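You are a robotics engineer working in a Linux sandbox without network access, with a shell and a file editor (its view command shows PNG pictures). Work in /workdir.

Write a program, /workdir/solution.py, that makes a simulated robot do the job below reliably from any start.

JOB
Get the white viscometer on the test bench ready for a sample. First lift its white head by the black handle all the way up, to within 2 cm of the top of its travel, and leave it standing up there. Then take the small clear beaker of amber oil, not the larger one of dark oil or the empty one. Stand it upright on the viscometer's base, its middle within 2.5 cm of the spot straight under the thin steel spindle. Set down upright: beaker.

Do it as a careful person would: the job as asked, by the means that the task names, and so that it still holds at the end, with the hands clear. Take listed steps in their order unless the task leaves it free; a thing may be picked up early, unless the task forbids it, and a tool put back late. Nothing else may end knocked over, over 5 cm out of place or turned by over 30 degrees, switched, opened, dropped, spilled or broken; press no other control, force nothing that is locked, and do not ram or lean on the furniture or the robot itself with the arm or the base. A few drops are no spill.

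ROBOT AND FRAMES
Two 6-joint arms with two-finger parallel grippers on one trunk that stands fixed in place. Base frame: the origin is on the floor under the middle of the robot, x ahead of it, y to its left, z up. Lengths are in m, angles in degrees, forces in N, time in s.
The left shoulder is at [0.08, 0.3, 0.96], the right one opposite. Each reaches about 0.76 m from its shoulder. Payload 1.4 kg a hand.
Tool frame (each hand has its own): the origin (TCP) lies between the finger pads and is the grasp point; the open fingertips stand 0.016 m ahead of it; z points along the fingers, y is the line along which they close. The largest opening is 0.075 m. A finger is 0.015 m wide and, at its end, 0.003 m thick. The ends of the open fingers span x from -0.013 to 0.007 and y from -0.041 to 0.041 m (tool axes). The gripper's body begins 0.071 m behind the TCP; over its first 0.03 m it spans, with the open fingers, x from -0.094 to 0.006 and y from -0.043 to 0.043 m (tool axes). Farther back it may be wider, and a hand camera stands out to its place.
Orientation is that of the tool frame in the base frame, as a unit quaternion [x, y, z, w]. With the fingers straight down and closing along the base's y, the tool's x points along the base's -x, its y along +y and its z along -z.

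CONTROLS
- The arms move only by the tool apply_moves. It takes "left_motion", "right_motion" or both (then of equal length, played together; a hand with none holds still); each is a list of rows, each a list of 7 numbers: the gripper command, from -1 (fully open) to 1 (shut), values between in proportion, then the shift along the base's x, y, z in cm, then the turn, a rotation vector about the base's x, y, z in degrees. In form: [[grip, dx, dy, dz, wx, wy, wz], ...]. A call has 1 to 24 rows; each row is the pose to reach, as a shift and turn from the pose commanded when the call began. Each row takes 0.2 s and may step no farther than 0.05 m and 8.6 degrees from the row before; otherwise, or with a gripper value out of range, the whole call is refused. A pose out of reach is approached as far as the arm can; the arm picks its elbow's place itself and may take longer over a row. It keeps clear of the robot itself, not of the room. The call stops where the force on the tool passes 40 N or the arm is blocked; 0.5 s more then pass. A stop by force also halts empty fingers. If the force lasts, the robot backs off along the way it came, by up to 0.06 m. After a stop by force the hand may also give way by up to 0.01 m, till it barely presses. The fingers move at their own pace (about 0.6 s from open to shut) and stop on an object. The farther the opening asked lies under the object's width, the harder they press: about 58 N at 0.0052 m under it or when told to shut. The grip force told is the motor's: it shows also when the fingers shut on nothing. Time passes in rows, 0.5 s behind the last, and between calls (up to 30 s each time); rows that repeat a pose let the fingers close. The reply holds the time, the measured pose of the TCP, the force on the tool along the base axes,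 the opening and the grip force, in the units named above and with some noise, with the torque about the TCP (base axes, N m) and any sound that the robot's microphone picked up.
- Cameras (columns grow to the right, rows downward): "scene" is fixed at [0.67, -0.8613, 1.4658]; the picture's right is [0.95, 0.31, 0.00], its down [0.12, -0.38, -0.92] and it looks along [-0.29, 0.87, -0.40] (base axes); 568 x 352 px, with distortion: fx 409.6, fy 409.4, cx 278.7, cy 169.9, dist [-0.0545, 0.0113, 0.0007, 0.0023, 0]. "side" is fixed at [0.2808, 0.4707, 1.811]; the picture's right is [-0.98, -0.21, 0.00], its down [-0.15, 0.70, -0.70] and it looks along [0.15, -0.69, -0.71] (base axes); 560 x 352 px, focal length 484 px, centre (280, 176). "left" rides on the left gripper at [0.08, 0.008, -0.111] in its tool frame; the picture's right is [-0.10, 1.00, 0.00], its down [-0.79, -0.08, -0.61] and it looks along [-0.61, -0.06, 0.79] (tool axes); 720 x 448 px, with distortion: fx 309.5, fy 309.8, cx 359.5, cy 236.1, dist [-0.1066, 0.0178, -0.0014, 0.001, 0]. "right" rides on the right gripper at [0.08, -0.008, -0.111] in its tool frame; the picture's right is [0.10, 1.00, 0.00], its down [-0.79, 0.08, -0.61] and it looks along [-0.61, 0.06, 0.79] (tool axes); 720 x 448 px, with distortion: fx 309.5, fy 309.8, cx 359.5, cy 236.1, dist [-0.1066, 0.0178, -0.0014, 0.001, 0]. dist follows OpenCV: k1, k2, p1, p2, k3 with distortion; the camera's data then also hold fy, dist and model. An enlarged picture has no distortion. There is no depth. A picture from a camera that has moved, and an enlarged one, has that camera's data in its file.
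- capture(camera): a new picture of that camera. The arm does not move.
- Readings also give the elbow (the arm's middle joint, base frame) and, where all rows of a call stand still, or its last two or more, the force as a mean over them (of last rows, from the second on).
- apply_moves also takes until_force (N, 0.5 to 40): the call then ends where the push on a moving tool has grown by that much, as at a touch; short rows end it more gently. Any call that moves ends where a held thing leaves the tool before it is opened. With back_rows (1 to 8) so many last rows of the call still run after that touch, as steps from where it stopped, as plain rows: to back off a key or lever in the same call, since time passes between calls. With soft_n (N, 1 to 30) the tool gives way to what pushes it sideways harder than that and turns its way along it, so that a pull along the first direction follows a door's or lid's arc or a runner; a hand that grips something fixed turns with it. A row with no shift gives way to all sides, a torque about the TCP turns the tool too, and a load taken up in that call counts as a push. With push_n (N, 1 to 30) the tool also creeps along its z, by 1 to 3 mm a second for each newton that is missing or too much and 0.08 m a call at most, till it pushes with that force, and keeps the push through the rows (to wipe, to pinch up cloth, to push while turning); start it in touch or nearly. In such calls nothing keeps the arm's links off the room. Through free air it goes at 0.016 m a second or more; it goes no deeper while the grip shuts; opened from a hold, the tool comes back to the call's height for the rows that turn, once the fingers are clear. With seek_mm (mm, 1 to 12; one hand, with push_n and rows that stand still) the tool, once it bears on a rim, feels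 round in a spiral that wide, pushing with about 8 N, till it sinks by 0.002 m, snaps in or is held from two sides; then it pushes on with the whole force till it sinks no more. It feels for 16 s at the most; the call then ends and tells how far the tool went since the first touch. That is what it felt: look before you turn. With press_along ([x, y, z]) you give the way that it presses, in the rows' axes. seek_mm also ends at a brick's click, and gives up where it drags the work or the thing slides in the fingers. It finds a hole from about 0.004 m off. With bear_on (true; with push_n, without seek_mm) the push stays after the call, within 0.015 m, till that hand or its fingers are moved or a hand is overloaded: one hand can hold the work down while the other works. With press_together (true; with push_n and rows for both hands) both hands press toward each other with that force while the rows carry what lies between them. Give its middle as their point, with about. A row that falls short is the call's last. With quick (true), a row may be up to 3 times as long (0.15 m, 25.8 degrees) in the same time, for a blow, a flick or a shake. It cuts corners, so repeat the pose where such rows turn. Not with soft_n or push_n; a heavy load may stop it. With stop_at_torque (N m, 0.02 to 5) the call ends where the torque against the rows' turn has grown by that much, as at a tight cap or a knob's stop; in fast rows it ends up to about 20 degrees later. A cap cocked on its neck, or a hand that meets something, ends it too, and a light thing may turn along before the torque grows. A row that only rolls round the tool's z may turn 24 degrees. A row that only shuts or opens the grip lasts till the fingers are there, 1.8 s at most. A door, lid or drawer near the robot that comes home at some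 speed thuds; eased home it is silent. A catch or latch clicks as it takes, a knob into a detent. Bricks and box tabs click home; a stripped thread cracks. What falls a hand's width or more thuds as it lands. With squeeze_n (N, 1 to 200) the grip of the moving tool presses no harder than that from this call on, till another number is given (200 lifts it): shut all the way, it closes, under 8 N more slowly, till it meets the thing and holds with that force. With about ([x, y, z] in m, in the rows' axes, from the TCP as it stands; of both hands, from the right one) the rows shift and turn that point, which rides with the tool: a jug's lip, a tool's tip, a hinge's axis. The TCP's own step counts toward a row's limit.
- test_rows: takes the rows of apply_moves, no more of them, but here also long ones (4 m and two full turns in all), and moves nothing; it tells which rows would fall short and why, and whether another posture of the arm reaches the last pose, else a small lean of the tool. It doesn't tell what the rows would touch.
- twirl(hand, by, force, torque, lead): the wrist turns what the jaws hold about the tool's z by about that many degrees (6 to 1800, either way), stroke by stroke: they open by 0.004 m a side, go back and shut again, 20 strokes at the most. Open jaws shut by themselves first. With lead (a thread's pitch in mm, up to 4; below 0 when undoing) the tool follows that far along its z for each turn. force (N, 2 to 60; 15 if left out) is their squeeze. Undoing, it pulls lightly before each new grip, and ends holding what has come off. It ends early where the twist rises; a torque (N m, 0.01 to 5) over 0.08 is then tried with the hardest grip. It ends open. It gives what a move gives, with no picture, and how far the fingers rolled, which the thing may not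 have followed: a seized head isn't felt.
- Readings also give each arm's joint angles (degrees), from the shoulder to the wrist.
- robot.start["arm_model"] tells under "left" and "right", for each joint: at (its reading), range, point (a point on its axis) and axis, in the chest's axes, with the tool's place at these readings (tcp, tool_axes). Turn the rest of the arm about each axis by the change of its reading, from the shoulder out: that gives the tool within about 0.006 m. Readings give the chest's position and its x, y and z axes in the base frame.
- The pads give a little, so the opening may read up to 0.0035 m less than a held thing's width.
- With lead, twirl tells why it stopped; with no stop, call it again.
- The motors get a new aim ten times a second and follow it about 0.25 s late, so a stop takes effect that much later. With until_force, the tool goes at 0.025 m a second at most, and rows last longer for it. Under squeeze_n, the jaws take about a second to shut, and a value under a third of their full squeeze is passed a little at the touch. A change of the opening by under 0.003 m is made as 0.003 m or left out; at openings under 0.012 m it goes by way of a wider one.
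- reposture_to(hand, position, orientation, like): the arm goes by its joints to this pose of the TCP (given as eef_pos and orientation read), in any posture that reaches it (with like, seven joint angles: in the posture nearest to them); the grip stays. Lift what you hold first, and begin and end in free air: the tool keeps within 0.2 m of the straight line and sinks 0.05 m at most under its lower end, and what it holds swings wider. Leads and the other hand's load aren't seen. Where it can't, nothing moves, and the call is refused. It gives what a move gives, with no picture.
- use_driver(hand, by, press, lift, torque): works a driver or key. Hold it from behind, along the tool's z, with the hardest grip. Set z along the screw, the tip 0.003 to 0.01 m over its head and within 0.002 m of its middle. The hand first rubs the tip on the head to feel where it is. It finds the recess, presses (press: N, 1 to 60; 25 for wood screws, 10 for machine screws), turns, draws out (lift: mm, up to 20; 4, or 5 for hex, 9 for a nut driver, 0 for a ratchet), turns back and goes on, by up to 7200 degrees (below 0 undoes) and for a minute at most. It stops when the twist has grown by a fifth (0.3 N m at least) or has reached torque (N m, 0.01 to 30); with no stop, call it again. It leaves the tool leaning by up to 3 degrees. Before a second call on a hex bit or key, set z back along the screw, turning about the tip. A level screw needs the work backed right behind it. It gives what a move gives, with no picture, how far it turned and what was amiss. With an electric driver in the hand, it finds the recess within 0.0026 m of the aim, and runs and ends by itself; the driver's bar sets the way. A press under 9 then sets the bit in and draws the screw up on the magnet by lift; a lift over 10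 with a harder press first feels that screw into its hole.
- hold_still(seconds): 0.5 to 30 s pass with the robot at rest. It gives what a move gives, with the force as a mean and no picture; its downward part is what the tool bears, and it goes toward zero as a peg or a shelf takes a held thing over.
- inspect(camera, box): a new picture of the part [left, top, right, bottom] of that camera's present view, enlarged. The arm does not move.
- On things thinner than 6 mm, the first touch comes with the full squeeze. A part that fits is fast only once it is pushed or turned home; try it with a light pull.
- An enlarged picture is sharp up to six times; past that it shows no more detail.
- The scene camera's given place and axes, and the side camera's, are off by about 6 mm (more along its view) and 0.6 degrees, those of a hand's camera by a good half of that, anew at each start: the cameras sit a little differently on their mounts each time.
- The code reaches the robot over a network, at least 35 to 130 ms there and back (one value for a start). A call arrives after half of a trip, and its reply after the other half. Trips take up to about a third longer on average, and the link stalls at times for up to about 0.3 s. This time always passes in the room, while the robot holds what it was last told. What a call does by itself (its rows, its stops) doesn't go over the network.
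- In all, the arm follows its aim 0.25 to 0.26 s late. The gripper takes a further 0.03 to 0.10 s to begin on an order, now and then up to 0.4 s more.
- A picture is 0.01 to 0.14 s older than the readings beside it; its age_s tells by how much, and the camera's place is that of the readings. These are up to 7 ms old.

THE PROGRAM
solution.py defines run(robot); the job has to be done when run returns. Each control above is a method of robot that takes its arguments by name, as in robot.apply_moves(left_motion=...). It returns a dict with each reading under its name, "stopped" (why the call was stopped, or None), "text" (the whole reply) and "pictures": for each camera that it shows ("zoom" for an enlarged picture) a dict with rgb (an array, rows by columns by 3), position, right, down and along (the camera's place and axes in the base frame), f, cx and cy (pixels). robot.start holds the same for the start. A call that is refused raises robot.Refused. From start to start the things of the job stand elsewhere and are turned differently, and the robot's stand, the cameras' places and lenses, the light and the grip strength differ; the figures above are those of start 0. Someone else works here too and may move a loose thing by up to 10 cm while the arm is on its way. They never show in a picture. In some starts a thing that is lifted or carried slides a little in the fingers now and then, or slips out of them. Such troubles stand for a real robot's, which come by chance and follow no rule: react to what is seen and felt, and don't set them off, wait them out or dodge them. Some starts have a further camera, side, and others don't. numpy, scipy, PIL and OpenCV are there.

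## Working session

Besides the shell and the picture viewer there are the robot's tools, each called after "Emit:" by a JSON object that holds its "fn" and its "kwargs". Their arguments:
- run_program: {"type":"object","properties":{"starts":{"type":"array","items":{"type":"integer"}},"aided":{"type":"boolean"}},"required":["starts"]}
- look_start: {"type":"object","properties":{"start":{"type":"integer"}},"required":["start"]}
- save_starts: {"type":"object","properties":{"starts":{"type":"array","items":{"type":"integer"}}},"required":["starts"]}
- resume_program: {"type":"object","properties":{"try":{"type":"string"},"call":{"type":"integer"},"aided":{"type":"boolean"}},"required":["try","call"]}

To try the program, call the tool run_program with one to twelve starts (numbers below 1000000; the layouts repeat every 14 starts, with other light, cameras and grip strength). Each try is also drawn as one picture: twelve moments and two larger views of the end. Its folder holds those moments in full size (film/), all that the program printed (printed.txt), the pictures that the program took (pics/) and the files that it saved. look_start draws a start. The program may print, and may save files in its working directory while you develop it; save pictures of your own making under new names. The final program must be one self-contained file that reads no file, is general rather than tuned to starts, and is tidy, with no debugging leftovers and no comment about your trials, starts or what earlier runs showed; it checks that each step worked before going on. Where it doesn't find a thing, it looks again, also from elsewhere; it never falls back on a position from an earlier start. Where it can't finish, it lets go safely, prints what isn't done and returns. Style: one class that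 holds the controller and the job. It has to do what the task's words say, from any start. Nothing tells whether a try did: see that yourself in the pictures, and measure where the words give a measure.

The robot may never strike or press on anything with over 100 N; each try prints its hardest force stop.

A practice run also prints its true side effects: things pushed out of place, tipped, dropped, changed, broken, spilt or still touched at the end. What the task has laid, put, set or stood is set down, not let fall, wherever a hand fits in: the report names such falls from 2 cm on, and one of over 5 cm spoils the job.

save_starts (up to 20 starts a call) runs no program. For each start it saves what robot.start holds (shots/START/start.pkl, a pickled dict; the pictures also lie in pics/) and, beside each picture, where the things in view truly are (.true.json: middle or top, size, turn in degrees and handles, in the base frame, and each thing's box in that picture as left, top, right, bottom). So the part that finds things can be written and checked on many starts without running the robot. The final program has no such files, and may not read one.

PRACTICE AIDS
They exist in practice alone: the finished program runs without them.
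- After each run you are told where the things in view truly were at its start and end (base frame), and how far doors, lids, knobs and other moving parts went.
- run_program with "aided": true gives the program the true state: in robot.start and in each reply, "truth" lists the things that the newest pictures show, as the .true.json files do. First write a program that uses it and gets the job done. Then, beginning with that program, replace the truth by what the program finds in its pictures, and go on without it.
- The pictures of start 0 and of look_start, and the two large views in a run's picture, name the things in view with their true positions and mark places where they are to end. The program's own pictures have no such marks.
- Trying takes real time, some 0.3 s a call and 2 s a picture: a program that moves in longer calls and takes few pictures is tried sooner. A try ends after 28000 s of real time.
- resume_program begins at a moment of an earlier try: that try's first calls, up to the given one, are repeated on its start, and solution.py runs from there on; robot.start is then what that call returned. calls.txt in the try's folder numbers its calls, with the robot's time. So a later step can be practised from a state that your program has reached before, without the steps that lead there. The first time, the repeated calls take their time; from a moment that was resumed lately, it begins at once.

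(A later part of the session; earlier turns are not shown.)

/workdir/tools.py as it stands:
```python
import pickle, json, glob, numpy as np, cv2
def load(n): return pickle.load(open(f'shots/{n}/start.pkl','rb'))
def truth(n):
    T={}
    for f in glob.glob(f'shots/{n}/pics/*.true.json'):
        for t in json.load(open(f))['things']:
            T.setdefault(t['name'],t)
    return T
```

View /workdir/pics/all_scene.png

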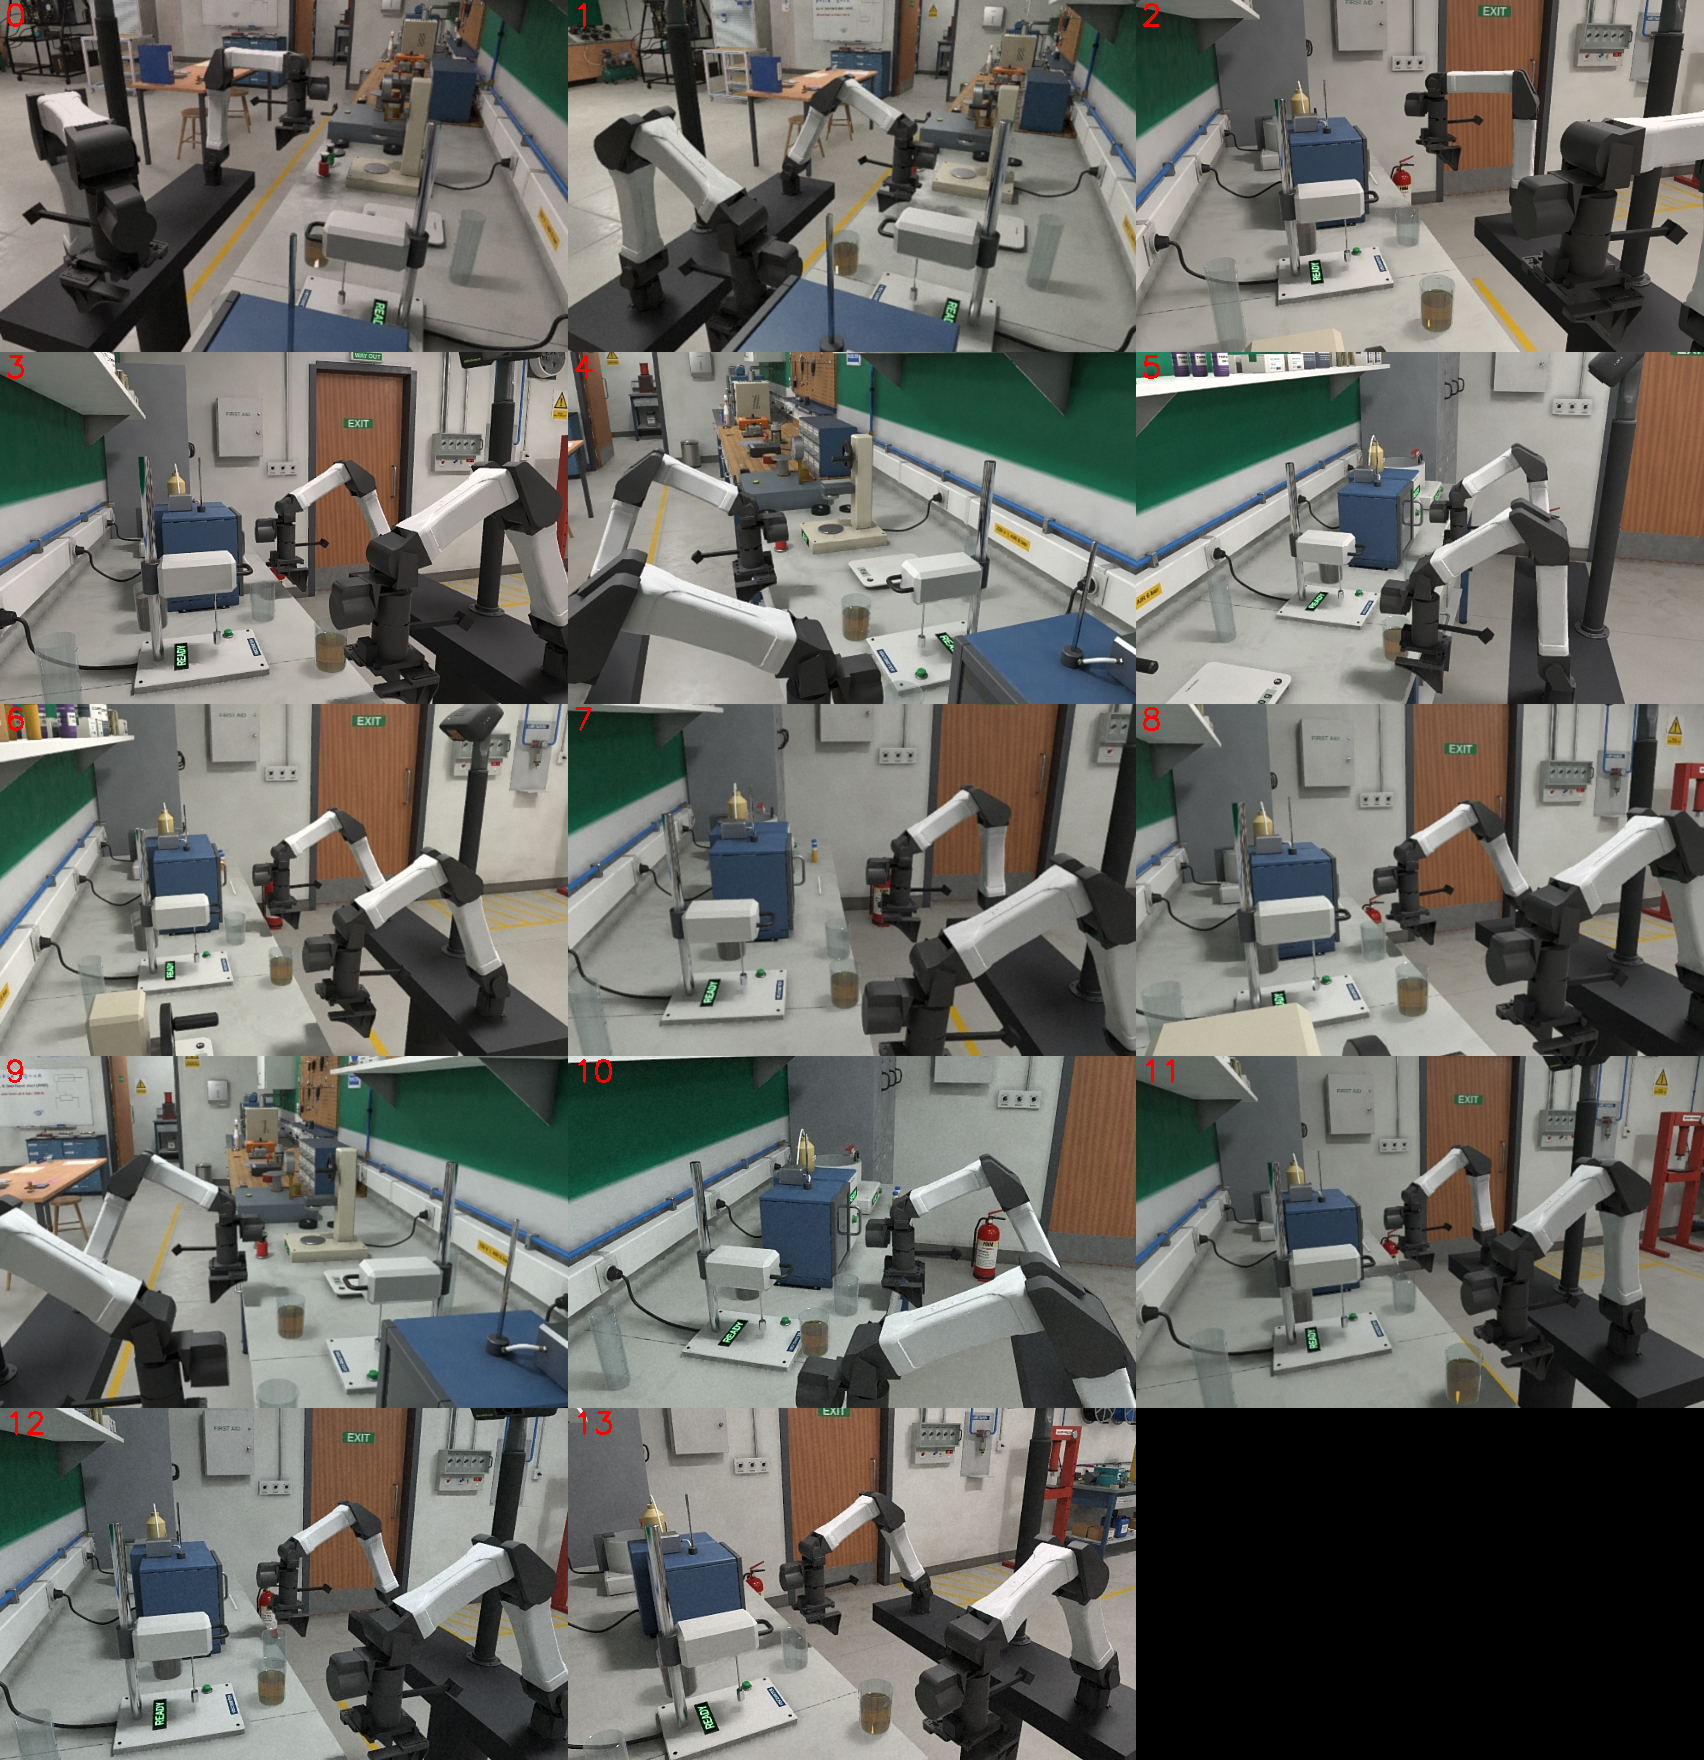

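View /workdir/pics/all_side.png

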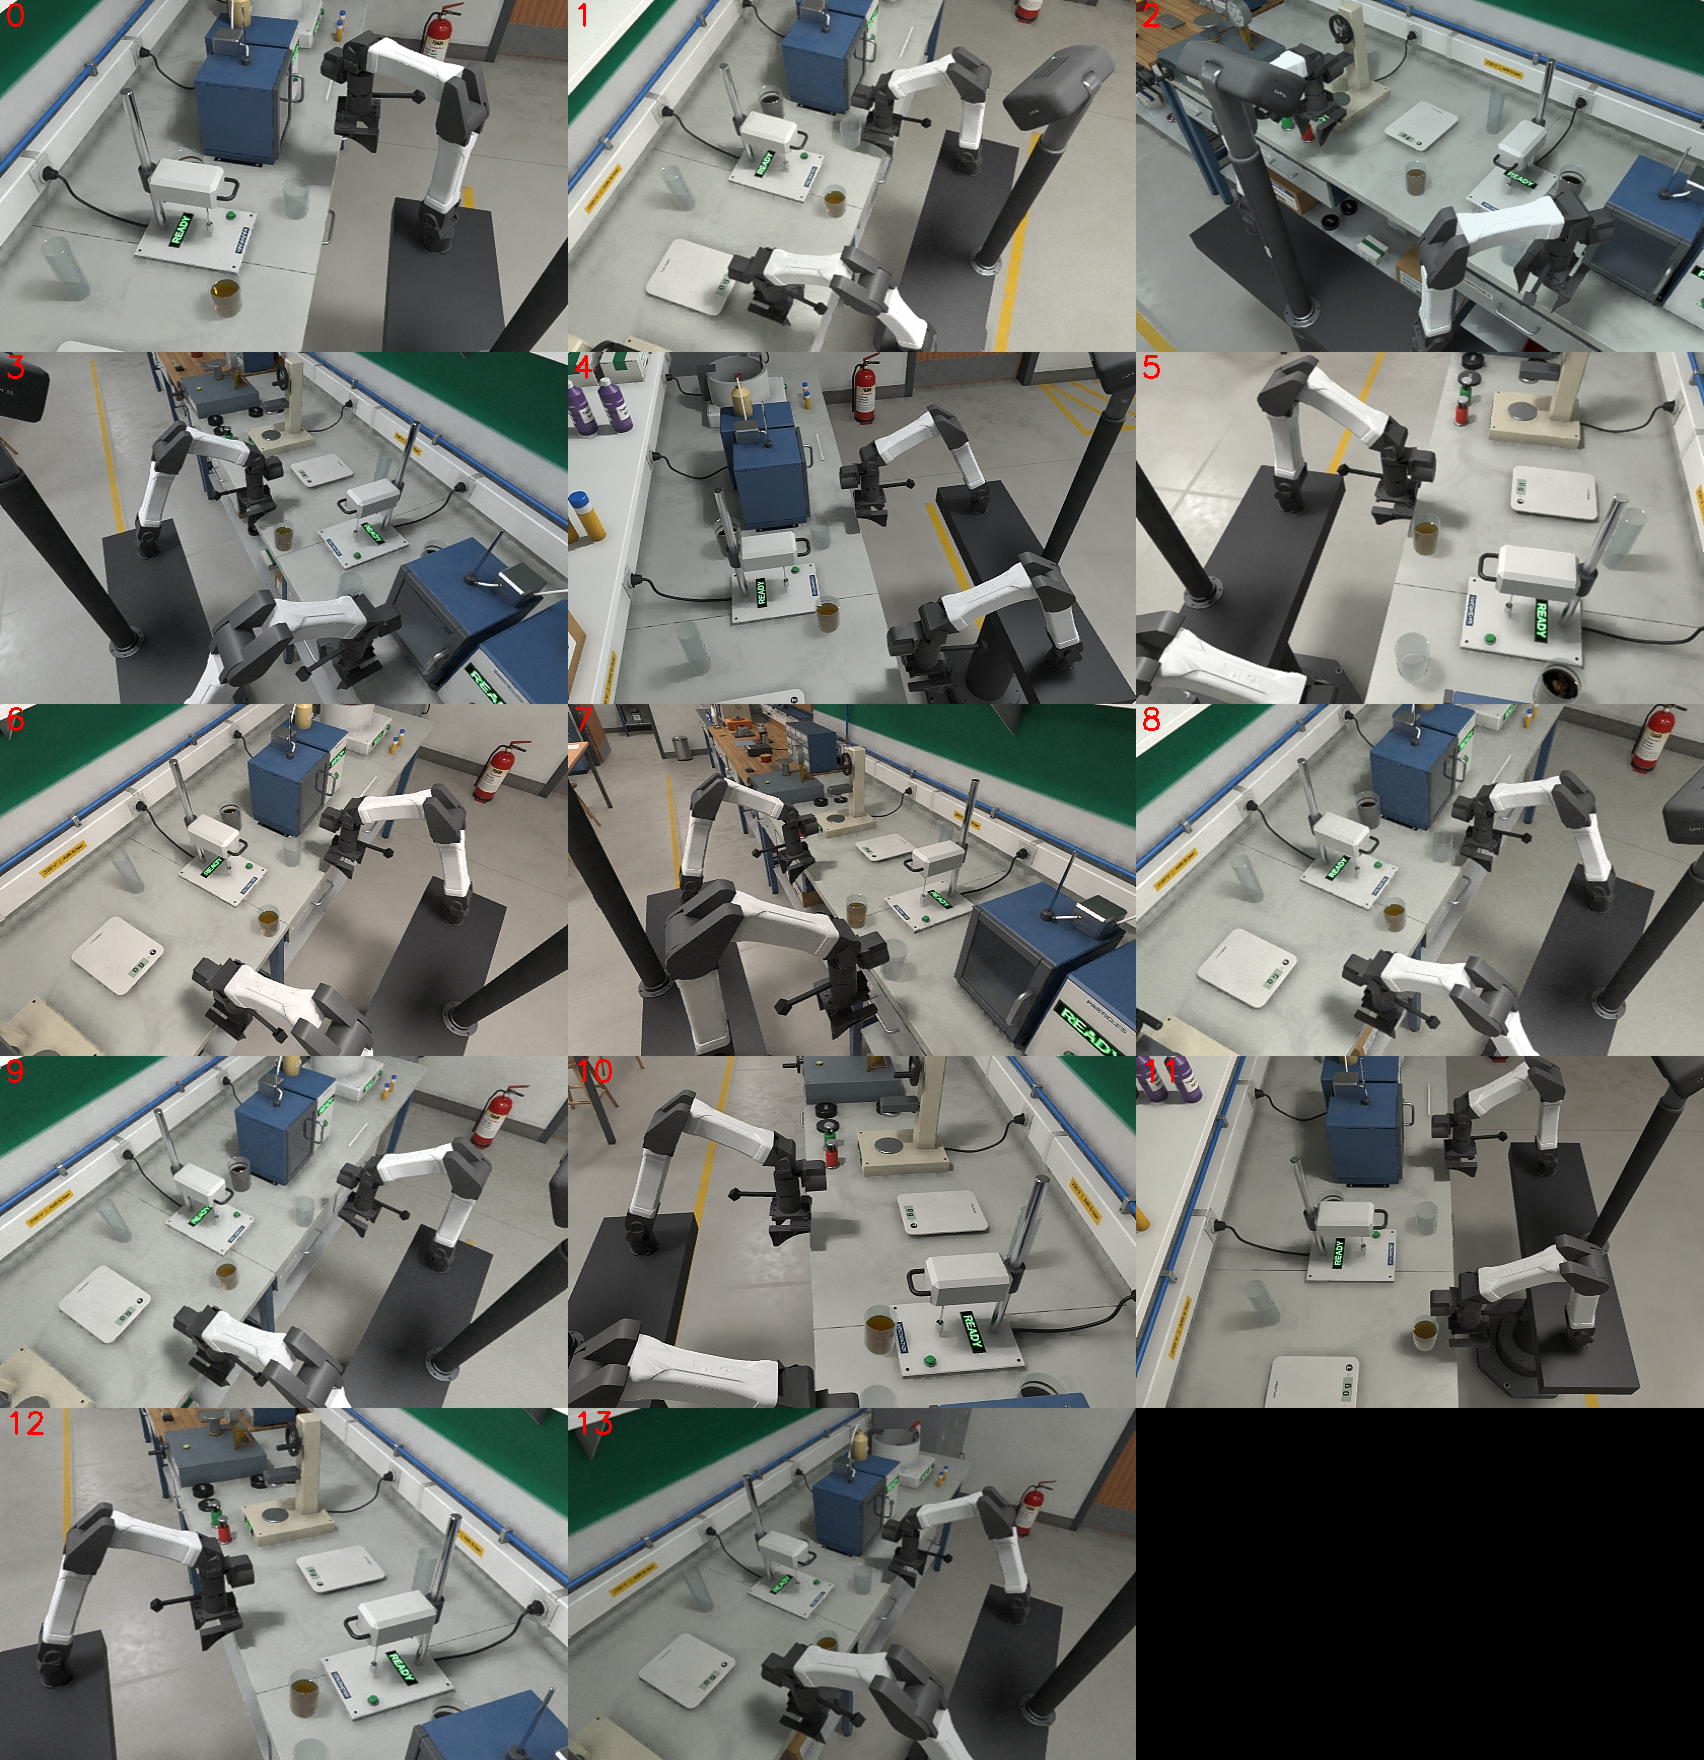

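```bash
cd /workdir; cat > solution.py <<'E'
import numpy as np, pickle
def proj(p,P):
    d=np.array(P)-p['position']; z=d@p['along']
    return np.array([p['cx']+p['f']*(d@p['right'])/z,p['cy']+p['f']*(d@p['down'])/z]),z
def run(robot):
    s=robot.start
    T={t['name']:t for t in s['truth']} if isinstance(s['truth'],list) else s['truth']
    print(s['truth'])
    h=np.array(T['viscometer head']['centre'])
    out=[]
    for cam in ('scene','side'):
        p=s['pictures'][cam]
        for P,r in ((h+[-0.02,0,-0.06],0.25),(s['left_eef_pos']+np.array([0,0,0.08]),0.25),(s['right_eef_pos']+np.array([0,0,0.08]),0.25)):
            uv,z=proj(p,P); w=r*p['f']/z
            H,W=p['rgb'].shape[:2]
            box=[max(0,uv[0]-w),max(0,uv[1]-w*.62),min(W,uv[0]+w),min(H,uv[1]+w*.62)]
            try:
                r=robot.inspect(camera=cam,box=[int(b) for b in box])
                z=r['pictures']['zoom']; print(cam,box,{k:(v if k!='rgb' else v.shape) for k,v in z.items()})
                out.append(z)
            except robot.Refused as e: print(e)
    print(r['text'])
    pickle.dump(out,open('zooms.pkl','wb'))
E
```

```text
(no output)
```

Emit:
{"fn": "run_program", "kwargs": {"starts": [3,13], "aided": true}}

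```text
start 3: the program ran to its end; ended at 0 s after 6 calls; force stops 0; side effects: none; picture: runs/002_start3/film.png
truly, at the start (base frame, m): viscometer head middle [0.723, 0.05, 1.05], slid to 0.105 (shut 0.0, open 0.105); fresh oil beaker middle [0.474, 0.14, 0.905], turned -41.0 degrees; viscometer pad top [0.69, 0.05, 0.876], turned 90.0 degrees; particle counter door middle [0.591, -0.328, 1.004], turned to 0.0 degrees (shut 0.0, open 110.0); empty beaker middle [0.553, -0.13, 0.905], turned -90.0 degrees; pressure switch middle [0.515, -0.188, 0.668], turned 149.0 degrees; pressure switch middle [0.516, -0.124, 0.668], turned 167.0 degrees; aluminium test block middle [0.503, -0.504, 0.676], turned -93.0 degrees; switches drawer middle [0.63, -0.155, 0.682], slid to 0.0 (shut 0.0, open 0.384); stirring rod middle [0.5, -0.65, 0.864], turned -90.0 degrees; viscometer spindle middle [0.69, 0.05, 0.919], turned to 0.0 degrees (shut 0.0, open 360.0); viscometer button middle [0.66, -0.015, 0.884], slid to -0.0 (shut 0.0, open 0.005); sipper probe middle [0.69, -0.325, 1.17], slid to 0.0 (shut 0.0, open 0.155); bench scale middle [0.79, 0.45, 0.869], turned -90.0 degrees; gauge blocks drawer middle [0.63, -0.605, 0.682], slid to 0.0 (shut 0.0, open 0.384)
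truly, at the end (base frame, m): viscometer head middle [0.723, 0.05, 1.05], slid to 0.105 (shut 0.0, open 0.105); fresh oil beaker middle [0.474, 0.14, 0.905], turned -41.0 degrees; viscometer pad top [0.69, 0.05, 0.876], turned 90.0 degrees; particle counter door middle [0.591, -0.328, 1.004], turned to 0.0 degrees (shut 0.0, open 110.0); empty beaker middle [0.553, -0.13, 0.905], turned -90.0 degrees; pressure switch middle [0.515, -0.188, 0.668], turned 149.0 degrees; pressure switch middle [0.516, -0.124, 0.668], turned 167.0 degrees; aluminium test block middle [0.503, -0.504, 0.676], turned -93.0 degrees; switches drawer middle [0.63, -0.155, 0.682], slid to 0.0 (shut 0.0, open 0.384); stirring rod middle [0.5, -0.65, 0.864], turned -90.0 degrees; viscometer spindle middle [0.69, 0.05, 0.919], turned to 0.0 degrees (shut 0.0, open 360.0); viscometer button middle [0.66, -0.015, 0.884], slid to -0.0 (shut 0.0, open 0.005); sipper probe middle [0.69, -0.325, 1.17], slid to 0.0 (shut 0.0, open 0.155); bench scale middle [0.79, 0.45, 0.869], turned -90.0 degrees; gauge blocks drawer middle [0.63, -0.605, 0.682], slid to 0.0 (shut 0.0, open 0.384)
truly, parts that move: viscometer head slides from 0 (shut) to 105 (open) mm: 105 at the start, 105 to 105 on the way, 105 at the end; particle counter door turns from 0 (shut) to 110 (open) degrees: 0 at the start, 0 to 0 on the way, 0 at the end; switches drawer slides from 0 (shut) to 384 (open) mm: 0 at the start, 0 to 0 on the way, 0 at the end; viscometer spindle turns from 0 (shut) to 360 (open) degrees: 0 at the start, 0 to 0 on the way, 0 at the end; viscometer button slides from 0 (shut) to 5 (open) mm: -0 at the start, -0 to -0 on the way, -0 at the end; sipper probe slides from 0 (shut) to 155 (open) mm: 0 at the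 start, 0 to 0 on the way, 0 at the end; gauge blocks drawer slides from 0 (shut) to 384 (open) mm: 0 at the start, 0 to 0 on the way, 0 at the end; bench scale tare button slides from 0 (shut) to 2 (open) mm: -0 at the start, -0 to -0 on the way, -0 at the end
blocks drawer', 'centre': [0.63, -0.605, 0.682], 'handles': [[0.417, -0.605, 0.722]], 'moves': 'slides', 'axis': [-1.0, 0.0, 0.0], 'now': 0.0, 'shut_open': [0.0, 0.384]}]
scene [np.float64(83.20809147680156), np.float64(170.0547485420857), np.float64(330.9801903715408), np.float64(323.673449856824)] {'position': array([0.7537, 0.7877, 1.2669]), 'right': array([-0.965 ,  0.2622,  0.    ]), 'down': array([ 0.0426,  0.1569, -0.9867]), 'along': array([-0.2587, -0.9522, -0.1626]), 'f': 843.5, 'cx': 451.1, 'cy': -0.1, 'age_s': 0.059, 'rgb': (351, 568, 3)}
scene [np.float64(256.8710806660905), np.float64(201.14950641766427), np.float64(566.8558878739635), 352] {'position': array([0.7537, 0.7877, 1.2669]), 'right': array([-0.965 ,  0.2622,  0.    ]), 'down': array([ 0.0426,  0.1569, -0.9867]), 'along': array([-0.2587, -0.9522, -0.1626]), 'f': 669.2, 'cx': 41.1, 'cy': 13.0, 'age_s': 0.109, 'rgb': (351, 568, 3)}
scene [np.float64(217.65792262471768), np.float64(156.2446385693319), np.float64(377.7798140869709), np.float64(255.52021127592886)] {'position': array([0.7537, 0.7877, 1.2669]), 'right': array([-0.965 ,  0.2622,  0.    ]), 'down': array([ 0.0426,  0.1569, -0.9867]), 'along': array([-0.2587, -0.9522, -0.1626]), 'f': 1330.8, 'cx': 219.3, 'cy': 49.1, 'age_s': 0.093, 'rgb': (351, 568, 3)}
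side [np.float64(277.34033615843305), np.float64(112.23680799074819), np.float64(435.8593573625519), np.float64(210.51860113730189)] {'position': array([ 0.164 , -0.541 ,  1.7102]), 'right': array([ 0.9079, -0.4192,  0.    ]), 'down': array([-0.301 , -0.6518, -0.6961]), 'along': array([ 0.2918,  0.632 , -0.7179]), 'f': 1177.6, 'cx': 10.6, 'cy': 229.2, 'age_s': 0.094, 'rgb': (352, 560, 3)}
side [np.float64(165.89566539126318), np.float64(101.6846517916103), np.float64(312.5218412232899), np.float64(192.59288080746688)] {'position': array([ 0.164 , -0.541 ,  1.7102]), 'right': array([ 0.9079, -0.4192,  0.    ]), 'down': array([-0.301 , -0.6518, -0.6961]), 'along': array([ 0.2918,  0.632 , -0.7179]), 'f': 1265.7, 'cx': 438.1, 'cy': 288.4, 'age_s': 0.087, 'rgb': (352, 560, 3)}
side [np.float64(218.4994671491349), np.float64(236.06545653626807), np.float64(438.32537958449353), 352] {'position': array([ 0.164 , -0.541 ,  1.7102]), 'right': array([ 0.9079, -0.4192,  0.    ]), 'down': array([-0.301 , -0.6518, -0.6961]), 'along': array([ 0.2918,  0.632 , -0.7179]), 'f': 845.7, 'cx': 157.8, 'cy': -96.0, 'age_s': 0.071, 'rgb': (352, 560, 3)}
2.55 times; it has an f, cx and cy of its own

start 13: the program ran to its end; ended at 1 s after 6 calls; force stops 0; side effects: none; picture: runs/002_start13/film.png
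truly, at the start (base frame, m): viscometer head middle [0.773, -0.05, 1.05], slid to 0.105 (shut 0.0, open 0.105); fresh oil beaker middle [0.516, 0.122, 0.905], turned 61.0 degrees; viscometer pad top [0.74, -0.05, 0.876], turned 90.0 degrees; empty beaker middle [0.56, -0.182, 0.905], turned -90.0 degrees; particle counter door middle [0.641, -0.428, 1.004], turned to 0.0 degrees (shut 0.0, open 110.0); switches drawer middle [0.68, -0.255, 0.682], slid to 0.0 (shut 0.0, open 0.384); spring cartridge middle [0.56, 0.62, 0.887], turned -90.0 degrees; viscometer button middle [0.71, -0.115, 0.884], slid to -0.0 (shut 0.0, open 0.005); viscometer spindle middle [0.74, -0.05, 0.919], turned to 0.0 degrees (shut 0.0, open 360.0); aluminium test block middle [0.618, -0.607, 0.676], turned -85.0 degrees; bench scale middle [0.84, 0.35, 0.869], turned -90.0 degrees
truly, at the end (base frame, m): viscometer head middle [0.773, -0.05, 1.05], slid to 0.105 (shut 0.0, open 0.105); fresh oil beaker middle [0.516, 0.122, 0.905], turned 61.0 degrees; viscometer pad top [0.74, -0.05, 0.876], turned 90.0 degrees; empty beaker middle [0.56, -0.182, 0.905], turned -90.0 degrees; particle counter door middle [0.641, -0.428, 1.004], turned to 0.0 degrees (shut 0.0, open 110.0); switches drawer middle [0.68, -0.255, 0.682], slid to 0.0 (shut 0.0, open 0.384); spring cartridge middle [0.56, 0.62, 0.887], turned -90.0 degrees; viscometer button middle [0.71, -0.115, 0.884], slid to -0.0 (shut 0.0, open 0.005); viscometer spindle middle [0.74, -0.05, 0.919], turned to 0.0 degrees (shut 0.0, open 360.0); aluminium test block middle [0.618, -0.607, 0.676], turned -85.0 degrees; bench scale middle [0.84, 0.35, 0.869], turned -90.0 degrees
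truly, parts that move: viscometer head slides from 0 (shut) to 105 (open) mm: 105 at the start, 105 to 105 on the way, 105 at the end; particle counter door turns from 0 (shut) to 110 (open) degrees: 0 at the start, 0 to 0 on the way, 0 at the end; switches drawer slides from 0 (shut) to 384 (open) mm: 0 at the start, 0 to 0 on the way, 0 at the end; viscometer button slides from 0 (shut) to 5 (open) mm: -0 at the start, -0 to -0 on the way, -0 at the end; viscometer spindle turns from 0 (shut) to 360 (open) degrees: 0 at the start, 0 to 0 on the way, 0 at the end; bench scale tare button slides from 0 (shut) to 2 (open) mm: -0 at the start, -0 to -0 on the way, -0 at the end
.04], 'yaw': -85.0, 'tilt': 0, 'foot_top_z': [0.656, 0.696]}, {'name': 'bench scale', 'centre': [0.84, 0.35, 0.869], 'size': [0.17, 0.22, 0.018], 'yaw': -90.0, 'tilt': 0, 'foot_top_z': [0.86, 0.878]}]
scene [np.float64(33.87484633054247), np.float64(176.11601263523238), np.float64(286.09915651843403), np.float64(332.4950849517252)] {'position': array([0.9128, 0.7123, 1.4208]), 'right': array([-0.871 ,  0.4913,  0.    ]), 'down': array([ 0.159 ,  0.2819, -0.9462]), 'along': array([-0.4649, -0.8241, -0.3236]), 'f': 926.7, 'cx': 552.0, 'cy': -12.9, 'age_s': 0.028, 'rgb': (351, 568, 3)}
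scene [np.float64(277.0368312597524), np.float64(215.66100954959978), 568, 352] {'position': array([0.9128, 0.7123, 1.4208]), 'right': array([-0.871 ,  0.4913,  0.    ]), 'down': array([ 0.159 ,  0.2819, -0.9462]), 'along': array([-0.4649, -0.8241, -0.3236]), 'f': 807.1, 'cx': 3.5, 'cy': -10.8, 'age_s': 0.028, 'rgb': (351, 568, 3)}
scene [np.float64(174.56902312904245), np.float64(138.52698564990249), np.float64(348.47560036833636), np.float64(246.34906353826472)] {'position': array([0.9128, 0.7123, 1.4208]), 'right': array([-0.871 ,  0.4913,  0.    ]), 'down': array([ 0.159 ,  0.2819, -0.9462]), 'along': array([-0.4649, -0.8241, -0.3236]), 'f': 1372.1, 'cx': 342.1, 'cy': 103.6, 'age_s': 0.041, 'rgb': (351, 568, 3)}
side [np.float64(142.98329737060692), np.float64(110.87514262285205), np.float64(294.7347975109246), np.float64(204.961072709849)] {'position': array([0.189 , 0.5645, 1.6951]), 'right': array([-0.8782, -0.4782,  0.    ]), 'down': array([-0.3337,  0.6127, -0.7164]), 'along': array([ 0.3426, -0.6292, -0.6977]), 'f': 1198.7, 'cx': 508.4, 'cy': 246.0, 'age_s': 0.027, 'rgb': (352, 560, 3)}
side [np.float64(145.25479154677834), np.float64(235.9174024737116), np.float64(363.61806770101987), 352] {'position': array([0.189 , 0.5645, 1.6951]), 'right': array([-0.8782, -0.4782,  0.    ]), 'down': array([-0.3337,  0.6127, -0.7164]), 'along': array([ 0.3426, -0.6292, -0.6977]), 'f': 835.8, 'cx': 346.8, 'cy': -100.1, 'age_s': 0.041, 'rgb': (352, 560, 3)}
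side [np.float64(274.0526252702499), np.float64(109.22774101813292), np.float64(418.5536877550679), np.float64(198.8183997587201)] {'position': array([0.189 , 0.5645, 1.6951]), 'right': array([-0.8782, -0.4782,  0.    ]), 'down': array([-0.3337,  0.6127, -0.7164]), 'along': array([ 0.3426, -0.6292, -0.6977]), 'f': 1265.2, 'cx': 23.3, 'cy': 263.5, 'age_s': 0.041, 'rgb': (352, 560, 3)}
3.89 times; it has an f, cx and cy of its own
```

```bash
cd /workdir; ls runs/002_start3 runs/002_start3/*; cat >> tools.py <<'E'
def montage(ims,path,cols=3,scale=1):
    h=max(i.shape[0] for i in ims); w=max(i.shape[1] for i in ims)
    ims=[np.pad(i,((0,h-i.shape[0]),(0,w-i.shape[1]),(0,0))) for i in ims]
    while len(ims)%cols: ims.append(ims[0]*0)
    M=np.vstack([np.hstack(ims[i:i+cols]) for i in range(0,len(ims),cols)])
    if scale!=1: M=cv2.resize(M,None,fx=scale,fy=scale,interpolation=cv2.INTER_AREA if scale<1 else cv2.INTER_CUBIC)
    cv2.imwrite(path,M[...,::-1])
def rd(f): return cv2.imread(f)[...,::-1].copy()
E
python -c "
from tools import *
z=pickle.load(open('runs/002_start3/zooms.pkl','rb'))+pickle.load(open('runs/002_start13/zooms.pkl','rb'))
montage([z[i]['rgb'] for i in (0,1,2,3,6,7,8,9)],'pics/m.png',2,1.4)
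"
```

```text
runs/002_start3/calls.txt
runs/002_start3/film.png
runs/002_start3/printed.txt
runs/002_start3/solution.py
runs/002_start3/zooms.pkl

runs/002_start3:
calls.txt
film
film.png
pics
printed.txt
solution.py
zooms.pkl

runs/002_start3/film:
00_0s.png
01_0s.png
02_0s.png
03_0s.png
04_0s.png
05_0s.png
06_0s.png
07_0s.png
08_0s.png
09_0s.png
10_0s.png
11_0s.png

runs/002_start3/pics:
000_left.json
000_left.png
000_right.json
000_right.png
000_scene.json
000_scene.png
000_side.json
000_side.png
001_zoom.json
001_zoom.png
002_zoom.json
002_zoom.png
003_zoom.json
003_zoom.png
004_zoom.json
004_zoom.png
005_zoom.json
005_zoom.png
006_zoom.json
006_zoom.png
```

View /workdir/pics/m.png

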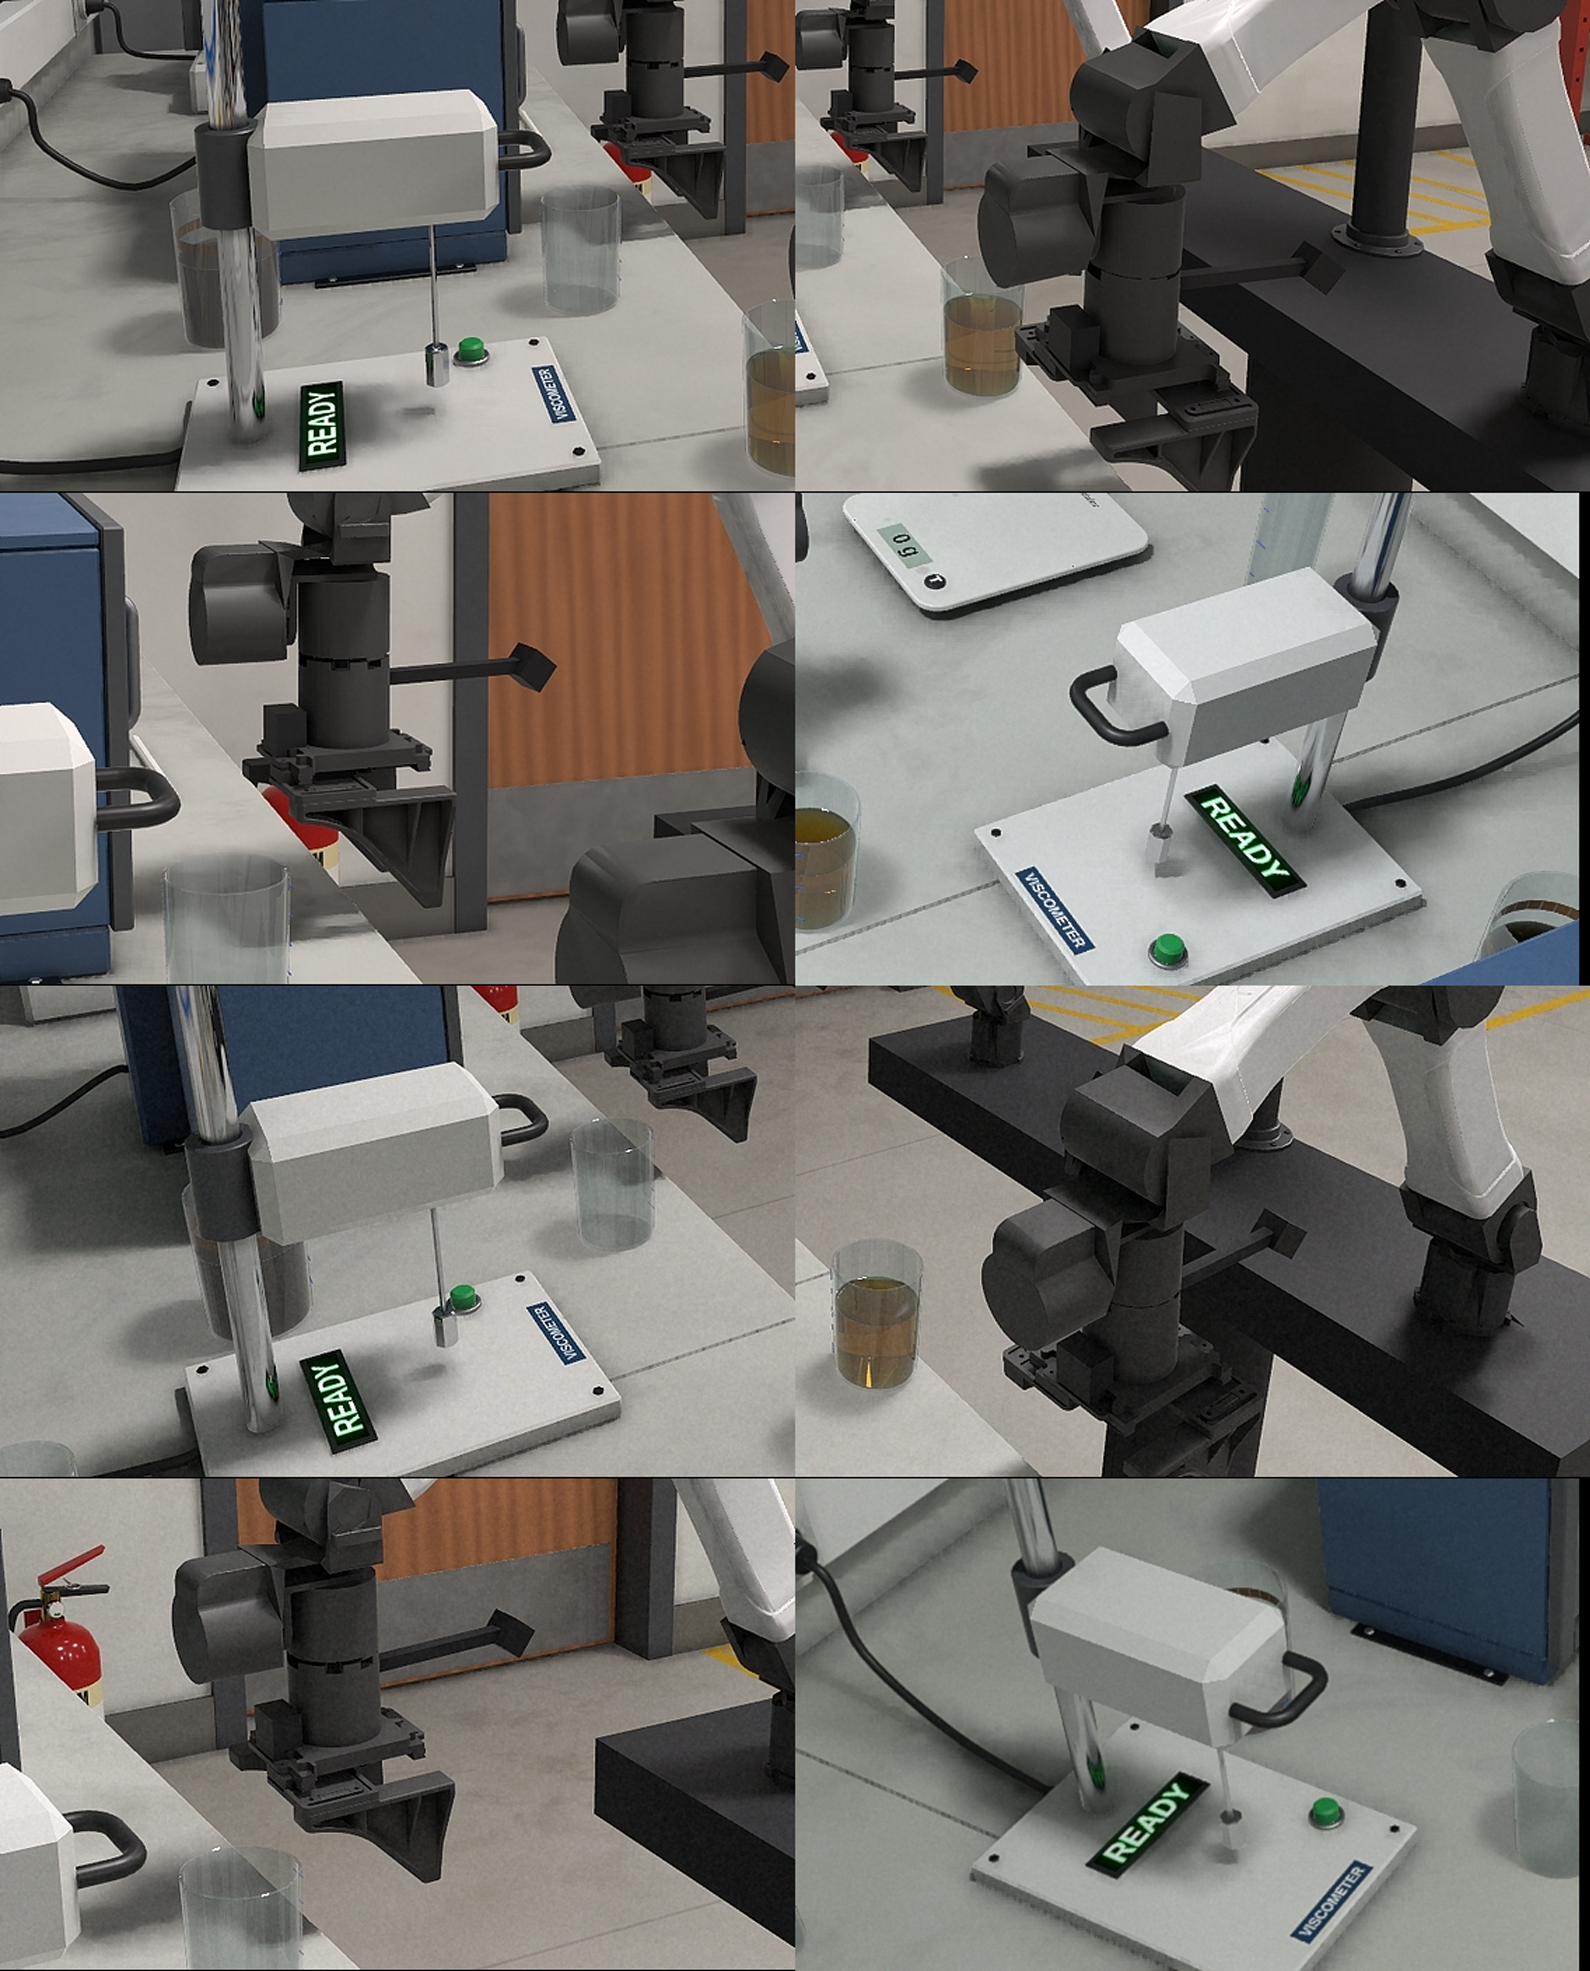

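```bash
cd /workdir; cat > ba0.py <<'E'
from tools import *
from scipy.optimize import least_squares
from scipy.spatial.transform import Rotation as Rot
z=pickle.load(open('runs/002_start3/zooms.pkl','rb'))+pickle.load(open('runs/002_start13/zooms.pkl','rb'))
obs={0:(0,(.69,.05),dict(sBR=(212,383),sFR=(533,342),sFL=(579,451),btn=(471,344),bob=(437,366),dBR=(302,383),dFR=(343,381),dFL=(346,468),dBL=(299,471),lBR=(531,370),lFR=(553,366),lFL=(575,418),lBL=(552,422),pFL=(600,463),pFR=(549,335),bobb=(437,385),rod=(432,225),hTFL=(483,106),hTBL=(266,120),hBFL=(486,207))),
3:(3,(.69,.05),dict(sFL=(995,832),sBR=(1400,883),sBL=(1265,740),btn=(1169,943),bob=(1160,845),dFL=(1184,796),dBL=(1213,783),dBR=(1308,886),dFR=(1276,898),lFL=(1015,878),lBL=(1032,867),lBR=(1095,945),lFR=(1075,955),pFL=(974,828),pBR=(1427,887),hTFL=(1123,626),hTBL=(1311,568))),
6:(4,(.74,-.05),dict(sBR=(202,1370),sFR=(520,1278),sFL=(598,1391),btn=(463,1292),bob=(446,1328),dBR=(299,1360),dFR=(338,1349),dFL=(377,1440),dBL=(333,1454),lBR=(525,1309),lFR=(546,1302),lFL=(585,1356),lBL=(563,1363),pFL=(620,1401),pFR=(533,1270),pBR=(185,1365),bobb=(447,1347),hTFL=(482,1093),hTBL=(266,1135))),
9:(7,(.74,-.05),dict(sBL=(993,1858),sBR=(1135,1726),sFR=(1395,1829),btn=(1326,1806),bob=(1230,1830),dBL=(1086,1865),dBR=(1183,1772),dFR=(1210,1783),dFL=(1116,1878),lBL=(1290,1933),lBR=(1354,1860),lFR=(1373,1868),lFL=(1311,1943),pBL=(972,1861),pFR=(1416,1826)))}
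names=sorted({k for o in obs.values() for k in o[2]})
known=dict(btn=(-.03,-.065,.89),bob=(0,0,.919))
def res(x):
    r=[];P={n:x[3*i:3*i+3] for i,n in enumerate(names)};o=3*len(names)
    for j,(i,(tile,c,pts)) in enumerate(obs.items()):
        p=z[i];d=x[o+6*j:o+6*j+6];R=Rot.from_rotvec(d[:3]).as_matrix()@np.array([p['right'],p['down'],p['along']]).T
        r+=list(d[:3]/.01)+list(d[3:]/.008)
        for n,uv in pts.items():
            q=R.T@(P[n]+[c[0],c[1],0]-p['position']-d[3:])
            u=np.array(uv)/1.4-[568*(tile%2),352*(tile//2)]
            r+=list((q[:2]/q[2]*p['f']+[p['cx'],p['cy']]-u)/1.0)
    for n in names:
        if n in known: r+=list((P[n]-known[n])/.0005)
        elif n[0] in 'sdlp': r.append((P[n][2]-.8765)/.001)
        elif n=='rod': r+=list(P[n][:2]/.001)
        elif n=='hBFL': r.append((P[n][1]-.035)/.001)
    return np.array(r)
x=np.r_[np.tile([0,0,.9],len(names)),np.zeros(24)]
s=least_squares(res,x);print(np.sqrt((s.fun**2).mean()))
for i,n in enumerate(names):print(n,s.x[3*i:3*i+3].round(4))
print(s.x[-24:].reshape(4,6).round(4))
E
python ba0.py
cat > ctl.py <<'E'
import numpy as np, pickle
from scipy.spatial.transform import Rotation as Rot
def tool_R(az,tilt,roll=0):
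    return Rot.from_euler('z',az,degrees=True)*Rot.from_euler('y',180-tilt,degrees=True)*Rot.from_euler('z',roll,degrees=True)
ROOT={'left':np.array([.06,.3]),'right':np.array([.06,-.3])}
class C:
    def __init__(s,robot):
        s.r=robot;s.last=robot.start;s.log=[]
        s.cmd={h:s.pose(h) for h in ROOT};s.grip={h:-1. for h in ROOT}
    def pose(s,h): return np.array(s.last[h+'_eef_pos']),Rot.from_quat(s.last[h+'_orientation'])
    def move(s,goals,step=.035,turn=7,**kw):
        D={h:(np.array(p)-s.cmd[h][0],(R*s.cmd[h][1].inv()).as_rotvec(degrees=True)) for h,(p,R) in goals.items()}
        n=int(max(1,*[np.ceil(max(np.linalg.norm(d)/step,np.linalg.norm(w)/turn)) for d,w in D.values()]))
        k=0
        while k<n:
            m=min(24,n-k)
            rows={h+'_motion':[[s.grip[h],*map(float,d*100*(i+1)/n),*map(float,w*(i+1)/n)] for i in range(m)] for h,(d,w) in D.items()}
            s.last=s.r.apply_moves(**rows,**kw);k+=m
            for h,(d,w) in D.items(): s.cmd[h]=(s.cmd[h][0]+d*m/n,Rot.from_rotvec(w*m/n,degrees=True)*s.cmd[h][1])
            if s.last['stopped']: print('STOP',s.last['text']);break
        for h in goals:
            p,R=s.pose(h)
            print(h,'at',p.round(4),'err mm',((p-s.cmd[h][0])*1000).round(1),'deg',(R*s.cmd[h][1].inv()).as_rotvec(degrees=True).round(1),'F',s.last[h+'_force'],'q',s.last[h+'_joint angles'],'w',s.last[h+'_gripper_width'])
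    def shot(s,cam,tag,box=None):
        r=s.r.capture(camera=cam) if box is None else s.r.inspect(camera=cam,box=box)
        p=r['pictures'][cam if box is None else 'zoom']
        s.log.append(dict(tag=tag,cam=cam,pic=p,read={k:v for k,v in s.last.items() if k not in('pictures',)},truth=r.get('truth')))
        return r
    def zoom(s,cam,P,rad,tag):
        p=s.r.start['pictures'][cam];d=np.array(P)-p['position'];z=d@p['along']
        u=p['cx']+p['f']*(d@p['right'])/z;v=p['cy']+p['f']*(d@p['down'])/z;w=rad*p['f']/z;H,W=p['rgb'].shape[:2]
        try: s.shot(cam,tag,[int(max(0,u-w)),int(max(0,v-w*.62)),int(min(W,u+w)),int(min(H,v+w*.62))])
        except s.r.Refused as e: print(e)
    def save(s): pickle.dump(s.log,open('log.pkl','wb'))
def radial(h,P):
    d=np.array(P[:2])-ROOT[h];return np.degrees(np.arctan2(d[1],d[0])),d/np.linalg.norm(d)
E
cat ctl.py > solution.py; cat >> solution.py <<'E'
def run(robot):
    c=C(robot);T={t['name']:t for t in robot.start['truth']}
    hd=np.array(T['viscometer head']['handles'][0]);sp=np.array(T['viscometer pad']['top']);bk=np.array(T['fresh oil beaker']['centre'])
    c.move({h:(np.r_[c.cmd[h][0][:2],1.04],c.cmd[h][1]) for h in ROOT})
    print(c.last['text'],list(c.last['pictures']))
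    home={h:([.32,sg*.15,1.13],tool_R(-30*sg,20)) for h,sg in(('left',1),('right',-1))}
    c.move(home)
    for cam in('left','right','scene'): r=c.shot(cam,'survey')
    print(r['text'],r.keys())
    for h,o,sg in(('left','right',1),('right','left',-1)):
        c.move({o:([.28,-sg*.33,1.13],tool_R(0,20))})
        az,u=radial(h,sp);u=np.r_[u,0]
        for back,z,tilt in((.25,1.10,20),(.2,1.05,30),(.25,1.05,50),(.22,1.05,67)):
            c.move({h:(np.r_[(sp-back*u)[:2],z],tool_R(az,tilt))});c.shot(h,f'v{back},{z},{tilt}')
        c.zoom('scene',c.pose(h)[0]+[-.05,0,.05],.25,'hand')
        az,u=radial(h,hd);u=np.r_[u,0]
        for roll in (90,-90):
            c.move({h:(hd-.12*u+[0,0,.02],tool_R(az,75,0))})
            c.move({h:(hd-.10*u+[0,0,.0],tool_R(az,85,roll))});c.shot(h,f'handle{roll}')
        c.move({h:(hd-.15*u+[0,0,.05],tool_R(az,67,0))})
        c.move({h:([.28,sg*.33,1.13],tool_R(0,20))})
    c.save()
E
```

```text
1.2425370421858575
bob [1.000e-04 4.000e-04 9.147e-01]
bobb [0.0018 0.0061 0.8986]
btn [-0.0301 -0.0654  0.89  ]
dBL [0.0893 0.0514 0.8782]
dBR [ 0.0889 -0.0587  0.8783]
dFL [0.0627 0.0513 0.8773]
dFR [ 0.0628 -0.0575  0.8781]
hBFL [-0.0308  0.035   1.0277]
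hTBL [0.0975 0.0212 1.0906]
hTFL [-0.0329  0.0268  1.0893]
lBL [-0.0691  0.0376  0.8784]
lBR [-0.0685 -0.0397  0.8775]
lFL [-0.0849  0.0361  0.8774]
lFR [-0.0845 -0.0403  0.8775]
pBL [0.1624 0.0837 0.8765]
pBR [ 0.1603 -0.0939  0.8776]
pFL [-0.0879  0.0907  0.8767]
pFR [-0.0908 -0.089   0.8774]
rod [-0.      0.      1.0068]
sBL [0.1512 0.0747 0.8765]
sBR [ 0.1496 -0.0821  0.8771]
sFL [-0.0778  0.0777  0.8787]
sFR [-0.078  -0.0812  0.8772]
[[ 0.0013 -0.0123  0.0044 -0.0033  0.0015  0.0098]
 [ 0.0023  0.0141 -0.0082  0.003   0.0016  0.015 ]
 [ 0.0058 -0.0109 -0.0005  0.0006  0.0069  0.0157]
 [ 0.002  -0.003  -0.0009  0.0018  0.0021  0.0041]]
```

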